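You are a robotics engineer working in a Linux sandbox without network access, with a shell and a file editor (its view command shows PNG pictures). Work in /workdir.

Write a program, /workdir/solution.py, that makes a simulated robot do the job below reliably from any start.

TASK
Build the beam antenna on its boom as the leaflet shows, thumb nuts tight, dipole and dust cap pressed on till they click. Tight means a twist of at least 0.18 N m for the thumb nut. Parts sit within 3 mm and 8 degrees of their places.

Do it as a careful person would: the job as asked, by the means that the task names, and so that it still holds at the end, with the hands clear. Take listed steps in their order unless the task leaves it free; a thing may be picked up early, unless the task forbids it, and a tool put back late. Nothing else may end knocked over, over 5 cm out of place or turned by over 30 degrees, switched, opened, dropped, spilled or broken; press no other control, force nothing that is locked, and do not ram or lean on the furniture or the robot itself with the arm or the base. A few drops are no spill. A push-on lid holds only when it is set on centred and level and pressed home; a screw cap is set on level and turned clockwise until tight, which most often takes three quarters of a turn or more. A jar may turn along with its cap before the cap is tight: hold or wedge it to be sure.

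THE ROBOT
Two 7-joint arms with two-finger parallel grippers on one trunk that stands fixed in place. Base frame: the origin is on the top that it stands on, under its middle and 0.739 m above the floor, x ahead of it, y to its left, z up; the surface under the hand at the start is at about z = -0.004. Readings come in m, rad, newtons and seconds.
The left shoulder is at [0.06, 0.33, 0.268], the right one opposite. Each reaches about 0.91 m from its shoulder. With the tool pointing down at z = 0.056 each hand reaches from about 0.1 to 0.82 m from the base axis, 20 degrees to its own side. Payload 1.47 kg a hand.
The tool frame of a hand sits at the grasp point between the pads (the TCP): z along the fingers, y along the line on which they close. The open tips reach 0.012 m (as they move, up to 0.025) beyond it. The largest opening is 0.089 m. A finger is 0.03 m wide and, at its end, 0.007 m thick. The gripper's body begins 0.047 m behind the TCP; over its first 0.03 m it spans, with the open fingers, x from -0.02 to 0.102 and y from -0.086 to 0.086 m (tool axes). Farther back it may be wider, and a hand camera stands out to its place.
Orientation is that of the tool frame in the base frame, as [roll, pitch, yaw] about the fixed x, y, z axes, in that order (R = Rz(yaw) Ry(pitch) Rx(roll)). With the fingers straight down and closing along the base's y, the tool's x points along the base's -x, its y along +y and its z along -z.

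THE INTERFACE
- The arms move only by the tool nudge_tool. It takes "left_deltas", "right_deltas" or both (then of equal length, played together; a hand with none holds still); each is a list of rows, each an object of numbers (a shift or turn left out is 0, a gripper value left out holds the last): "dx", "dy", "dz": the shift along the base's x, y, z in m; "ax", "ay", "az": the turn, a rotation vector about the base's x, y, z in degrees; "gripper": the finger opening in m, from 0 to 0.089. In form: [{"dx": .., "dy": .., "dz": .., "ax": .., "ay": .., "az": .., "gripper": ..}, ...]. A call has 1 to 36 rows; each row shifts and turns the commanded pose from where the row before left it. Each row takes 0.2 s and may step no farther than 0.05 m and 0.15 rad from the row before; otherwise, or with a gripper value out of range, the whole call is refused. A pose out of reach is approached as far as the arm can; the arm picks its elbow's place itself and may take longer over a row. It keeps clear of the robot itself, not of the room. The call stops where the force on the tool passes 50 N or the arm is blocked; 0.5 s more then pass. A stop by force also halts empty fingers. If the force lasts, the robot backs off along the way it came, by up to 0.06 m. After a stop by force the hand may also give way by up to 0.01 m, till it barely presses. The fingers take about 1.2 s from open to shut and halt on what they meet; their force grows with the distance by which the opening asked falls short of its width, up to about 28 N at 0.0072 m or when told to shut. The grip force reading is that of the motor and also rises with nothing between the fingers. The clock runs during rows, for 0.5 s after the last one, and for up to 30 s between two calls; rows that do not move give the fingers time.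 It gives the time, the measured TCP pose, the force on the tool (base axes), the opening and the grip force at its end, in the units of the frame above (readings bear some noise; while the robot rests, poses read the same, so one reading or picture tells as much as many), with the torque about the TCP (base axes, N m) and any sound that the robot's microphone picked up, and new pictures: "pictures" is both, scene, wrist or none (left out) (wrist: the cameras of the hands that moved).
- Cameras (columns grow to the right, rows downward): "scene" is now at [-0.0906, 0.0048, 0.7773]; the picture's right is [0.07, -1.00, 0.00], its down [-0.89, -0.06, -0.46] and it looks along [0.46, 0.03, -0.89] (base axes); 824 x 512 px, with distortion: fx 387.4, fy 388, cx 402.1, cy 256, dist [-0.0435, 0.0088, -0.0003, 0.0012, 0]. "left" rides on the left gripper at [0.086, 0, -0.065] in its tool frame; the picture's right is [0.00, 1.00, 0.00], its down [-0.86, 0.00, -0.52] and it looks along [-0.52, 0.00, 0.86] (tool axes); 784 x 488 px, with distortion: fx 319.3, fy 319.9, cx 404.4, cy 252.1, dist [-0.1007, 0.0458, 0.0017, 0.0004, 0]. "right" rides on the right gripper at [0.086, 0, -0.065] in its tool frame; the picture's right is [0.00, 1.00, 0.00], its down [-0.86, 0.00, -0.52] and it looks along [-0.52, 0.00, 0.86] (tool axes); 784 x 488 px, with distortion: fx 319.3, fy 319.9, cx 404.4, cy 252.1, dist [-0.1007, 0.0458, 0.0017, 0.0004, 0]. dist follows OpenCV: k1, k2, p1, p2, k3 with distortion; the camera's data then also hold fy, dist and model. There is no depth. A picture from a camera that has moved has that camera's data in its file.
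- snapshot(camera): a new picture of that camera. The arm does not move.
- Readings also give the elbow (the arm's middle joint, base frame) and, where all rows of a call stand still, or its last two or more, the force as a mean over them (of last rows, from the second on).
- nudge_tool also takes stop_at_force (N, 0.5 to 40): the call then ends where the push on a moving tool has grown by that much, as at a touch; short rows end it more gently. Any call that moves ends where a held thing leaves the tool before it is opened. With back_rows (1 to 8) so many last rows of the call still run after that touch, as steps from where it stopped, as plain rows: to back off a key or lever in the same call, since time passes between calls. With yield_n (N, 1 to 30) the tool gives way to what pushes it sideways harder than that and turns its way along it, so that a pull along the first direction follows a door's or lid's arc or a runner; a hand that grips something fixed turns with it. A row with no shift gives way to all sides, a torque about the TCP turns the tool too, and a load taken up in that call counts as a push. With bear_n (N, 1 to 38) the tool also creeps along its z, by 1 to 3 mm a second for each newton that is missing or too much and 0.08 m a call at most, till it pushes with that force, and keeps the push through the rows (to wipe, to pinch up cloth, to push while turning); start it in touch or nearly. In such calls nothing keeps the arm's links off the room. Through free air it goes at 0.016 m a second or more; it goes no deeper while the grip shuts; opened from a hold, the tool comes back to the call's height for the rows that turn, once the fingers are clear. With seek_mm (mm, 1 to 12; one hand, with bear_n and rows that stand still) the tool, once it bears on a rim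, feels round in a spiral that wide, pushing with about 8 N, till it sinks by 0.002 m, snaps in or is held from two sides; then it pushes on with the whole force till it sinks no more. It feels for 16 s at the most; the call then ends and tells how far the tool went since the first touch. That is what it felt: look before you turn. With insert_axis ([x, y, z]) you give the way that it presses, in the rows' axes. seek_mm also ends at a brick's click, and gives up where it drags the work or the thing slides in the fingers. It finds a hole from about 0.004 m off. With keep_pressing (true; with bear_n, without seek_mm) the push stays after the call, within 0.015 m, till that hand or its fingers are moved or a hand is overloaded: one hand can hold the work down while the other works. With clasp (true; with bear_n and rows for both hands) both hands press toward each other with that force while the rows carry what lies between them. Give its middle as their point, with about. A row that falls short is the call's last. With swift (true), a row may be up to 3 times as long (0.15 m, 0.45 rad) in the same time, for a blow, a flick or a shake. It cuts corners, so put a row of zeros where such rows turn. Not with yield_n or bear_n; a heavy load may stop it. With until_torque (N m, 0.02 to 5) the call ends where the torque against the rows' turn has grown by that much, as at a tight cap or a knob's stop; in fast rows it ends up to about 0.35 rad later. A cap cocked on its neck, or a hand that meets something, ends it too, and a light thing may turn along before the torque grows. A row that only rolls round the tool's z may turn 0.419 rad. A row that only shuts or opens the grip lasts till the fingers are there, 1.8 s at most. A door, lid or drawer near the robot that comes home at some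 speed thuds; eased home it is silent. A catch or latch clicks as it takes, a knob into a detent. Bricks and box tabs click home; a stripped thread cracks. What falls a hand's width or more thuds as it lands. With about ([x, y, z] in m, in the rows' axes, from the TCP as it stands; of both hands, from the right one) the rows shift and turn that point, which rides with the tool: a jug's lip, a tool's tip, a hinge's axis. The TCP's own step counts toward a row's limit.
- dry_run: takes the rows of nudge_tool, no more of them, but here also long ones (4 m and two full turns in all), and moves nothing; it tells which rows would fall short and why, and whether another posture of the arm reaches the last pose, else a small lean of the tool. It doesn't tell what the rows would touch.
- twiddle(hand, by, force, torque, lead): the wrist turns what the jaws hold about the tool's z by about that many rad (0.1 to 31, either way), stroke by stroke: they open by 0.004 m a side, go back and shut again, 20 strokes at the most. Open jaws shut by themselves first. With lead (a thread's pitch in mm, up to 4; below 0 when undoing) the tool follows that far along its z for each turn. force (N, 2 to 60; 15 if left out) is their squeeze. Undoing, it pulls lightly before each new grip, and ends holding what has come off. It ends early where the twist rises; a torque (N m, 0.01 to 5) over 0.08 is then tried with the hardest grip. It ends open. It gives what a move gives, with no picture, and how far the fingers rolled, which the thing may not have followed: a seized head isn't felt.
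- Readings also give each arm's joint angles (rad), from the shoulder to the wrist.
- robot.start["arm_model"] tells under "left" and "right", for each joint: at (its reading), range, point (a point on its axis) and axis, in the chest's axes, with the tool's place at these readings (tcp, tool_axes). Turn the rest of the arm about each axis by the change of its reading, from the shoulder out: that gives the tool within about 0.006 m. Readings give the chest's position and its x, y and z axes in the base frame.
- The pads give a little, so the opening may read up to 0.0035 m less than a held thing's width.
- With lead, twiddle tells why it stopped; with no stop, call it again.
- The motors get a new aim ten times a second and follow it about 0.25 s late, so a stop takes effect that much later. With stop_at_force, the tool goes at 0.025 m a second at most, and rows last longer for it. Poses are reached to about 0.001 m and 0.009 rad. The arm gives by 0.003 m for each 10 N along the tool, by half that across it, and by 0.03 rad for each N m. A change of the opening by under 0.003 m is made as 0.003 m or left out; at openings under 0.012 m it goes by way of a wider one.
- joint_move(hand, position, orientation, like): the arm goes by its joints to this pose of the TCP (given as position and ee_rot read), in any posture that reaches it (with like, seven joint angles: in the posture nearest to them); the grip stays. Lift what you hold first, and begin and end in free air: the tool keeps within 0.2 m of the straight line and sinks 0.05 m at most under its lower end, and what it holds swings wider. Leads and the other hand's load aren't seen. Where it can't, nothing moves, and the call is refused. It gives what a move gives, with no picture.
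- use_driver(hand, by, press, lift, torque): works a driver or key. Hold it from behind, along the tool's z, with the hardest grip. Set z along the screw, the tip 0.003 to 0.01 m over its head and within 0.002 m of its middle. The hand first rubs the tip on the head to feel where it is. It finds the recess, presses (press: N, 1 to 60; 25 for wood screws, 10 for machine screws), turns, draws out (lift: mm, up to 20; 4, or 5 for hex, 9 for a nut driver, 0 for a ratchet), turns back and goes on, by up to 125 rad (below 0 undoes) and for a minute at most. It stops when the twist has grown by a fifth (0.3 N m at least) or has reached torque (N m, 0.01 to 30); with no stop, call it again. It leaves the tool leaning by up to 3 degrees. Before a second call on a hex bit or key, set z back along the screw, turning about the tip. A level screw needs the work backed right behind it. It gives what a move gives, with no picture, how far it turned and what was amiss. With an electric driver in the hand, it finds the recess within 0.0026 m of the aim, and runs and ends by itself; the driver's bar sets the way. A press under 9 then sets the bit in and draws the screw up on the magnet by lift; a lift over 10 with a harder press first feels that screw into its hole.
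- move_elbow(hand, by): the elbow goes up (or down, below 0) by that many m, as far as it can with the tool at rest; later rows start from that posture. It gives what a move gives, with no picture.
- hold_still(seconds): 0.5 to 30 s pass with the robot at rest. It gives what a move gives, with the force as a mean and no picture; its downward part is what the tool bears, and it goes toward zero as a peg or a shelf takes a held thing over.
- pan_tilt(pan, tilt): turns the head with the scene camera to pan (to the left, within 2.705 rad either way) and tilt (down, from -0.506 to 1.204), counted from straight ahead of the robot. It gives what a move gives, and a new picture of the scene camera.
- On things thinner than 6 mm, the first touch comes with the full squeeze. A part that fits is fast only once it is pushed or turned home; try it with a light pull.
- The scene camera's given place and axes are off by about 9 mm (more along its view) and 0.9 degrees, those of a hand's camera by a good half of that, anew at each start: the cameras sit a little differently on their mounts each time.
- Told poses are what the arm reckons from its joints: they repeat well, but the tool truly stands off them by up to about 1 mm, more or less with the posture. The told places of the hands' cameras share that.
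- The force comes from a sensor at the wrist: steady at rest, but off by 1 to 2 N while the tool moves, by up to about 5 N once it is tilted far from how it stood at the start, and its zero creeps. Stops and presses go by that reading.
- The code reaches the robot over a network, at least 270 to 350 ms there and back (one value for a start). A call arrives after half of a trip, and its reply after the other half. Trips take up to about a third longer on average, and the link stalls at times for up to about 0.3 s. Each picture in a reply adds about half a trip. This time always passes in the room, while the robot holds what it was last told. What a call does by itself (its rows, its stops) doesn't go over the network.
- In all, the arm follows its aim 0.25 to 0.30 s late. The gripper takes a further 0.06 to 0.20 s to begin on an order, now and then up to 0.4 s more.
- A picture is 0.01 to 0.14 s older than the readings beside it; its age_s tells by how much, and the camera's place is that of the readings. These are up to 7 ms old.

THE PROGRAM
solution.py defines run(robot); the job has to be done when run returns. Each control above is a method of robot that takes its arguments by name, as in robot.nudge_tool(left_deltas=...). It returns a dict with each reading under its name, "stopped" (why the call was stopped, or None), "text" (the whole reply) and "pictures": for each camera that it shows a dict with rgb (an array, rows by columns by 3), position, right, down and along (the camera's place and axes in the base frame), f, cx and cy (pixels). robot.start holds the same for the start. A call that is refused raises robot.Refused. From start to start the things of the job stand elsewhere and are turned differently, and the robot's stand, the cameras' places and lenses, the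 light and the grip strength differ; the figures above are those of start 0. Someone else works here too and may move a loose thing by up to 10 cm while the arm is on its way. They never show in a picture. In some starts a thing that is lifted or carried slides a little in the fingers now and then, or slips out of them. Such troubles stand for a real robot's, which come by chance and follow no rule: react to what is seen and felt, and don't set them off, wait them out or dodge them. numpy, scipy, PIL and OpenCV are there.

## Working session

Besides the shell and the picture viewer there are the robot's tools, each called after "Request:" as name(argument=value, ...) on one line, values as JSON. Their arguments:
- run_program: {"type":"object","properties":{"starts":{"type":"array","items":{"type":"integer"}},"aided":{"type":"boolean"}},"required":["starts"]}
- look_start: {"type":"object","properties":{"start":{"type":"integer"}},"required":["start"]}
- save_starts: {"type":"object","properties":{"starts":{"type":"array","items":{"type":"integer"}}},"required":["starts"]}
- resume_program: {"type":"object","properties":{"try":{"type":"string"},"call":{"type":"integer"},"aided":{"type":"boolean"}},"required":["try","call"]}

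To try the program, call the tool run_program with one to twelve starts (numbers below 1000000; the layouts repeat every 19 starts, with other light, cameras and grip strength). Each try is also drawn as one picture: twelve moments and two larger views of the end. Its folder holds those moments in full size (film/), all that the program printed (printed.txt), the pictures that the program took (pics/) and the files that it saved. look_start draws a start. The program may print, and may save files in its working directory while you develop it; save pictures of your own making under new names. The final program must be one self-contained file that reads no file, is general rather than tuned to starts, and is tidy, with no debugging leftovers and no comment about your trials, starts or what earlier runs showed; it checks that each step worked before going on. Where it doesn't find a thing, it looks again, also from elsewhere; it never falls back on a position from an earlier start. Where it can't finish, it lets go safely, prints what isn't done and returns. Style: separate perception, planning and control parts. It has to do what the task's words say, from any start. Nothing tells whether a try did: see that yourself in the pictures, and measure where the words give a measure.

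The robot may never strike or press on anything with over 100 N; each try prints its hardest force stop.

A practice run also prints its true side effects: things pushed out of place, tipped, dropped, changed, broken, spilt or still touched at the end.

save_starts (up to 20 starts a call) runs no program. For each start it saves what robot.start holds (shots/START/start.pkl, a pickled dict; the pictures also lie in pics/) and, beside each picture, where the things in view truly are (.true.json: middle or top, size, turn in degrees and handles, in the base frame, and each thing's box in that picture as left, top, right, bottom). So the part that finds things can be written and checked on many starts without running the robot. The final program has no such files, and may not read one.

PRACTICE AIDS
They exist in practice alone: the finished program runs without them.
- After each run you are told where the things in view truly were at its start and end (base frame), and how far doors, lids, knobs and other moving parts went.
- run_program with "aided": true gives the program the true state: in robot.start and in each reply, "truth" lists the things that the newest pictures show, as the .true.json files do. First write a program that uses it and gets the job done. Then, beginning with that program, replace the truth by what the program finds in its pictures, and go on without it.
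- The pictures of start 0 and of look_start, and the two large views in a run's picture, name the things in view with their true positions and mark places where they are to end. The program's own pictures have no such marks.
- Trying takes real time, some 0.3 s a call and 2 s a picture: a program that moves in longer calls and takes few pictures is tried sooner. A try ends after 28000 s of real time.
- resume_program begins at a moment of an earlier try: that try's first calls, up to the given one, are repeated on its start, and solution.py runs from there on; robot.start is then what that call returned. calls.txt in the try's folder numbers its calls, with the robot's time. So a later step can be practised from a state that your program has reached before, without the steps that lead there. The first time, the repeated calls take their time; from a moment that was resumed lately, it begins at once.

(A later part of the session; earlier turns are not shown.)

View /workdir/runs/057_start255/film.png

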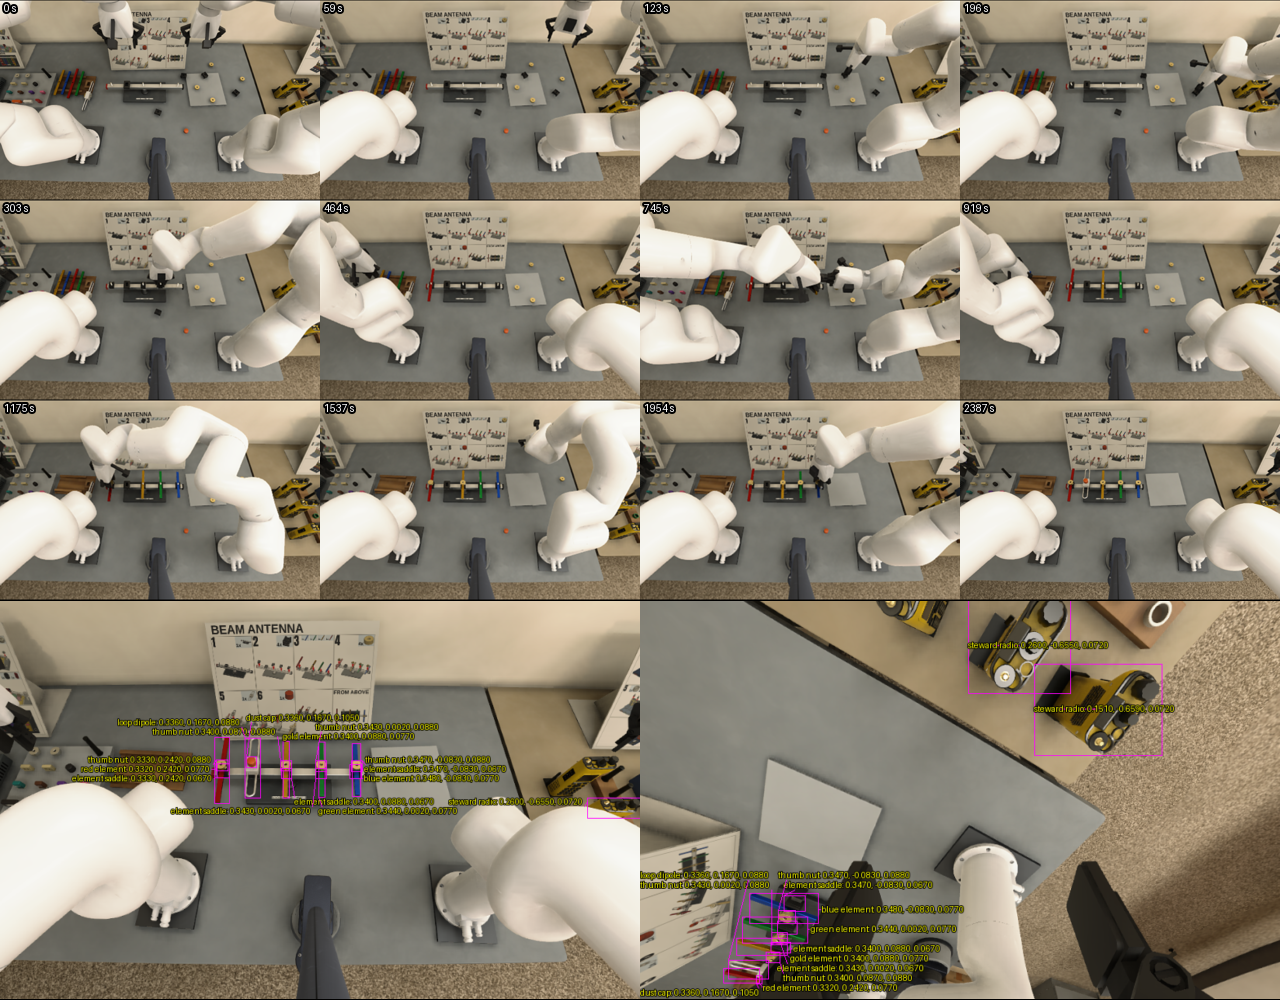

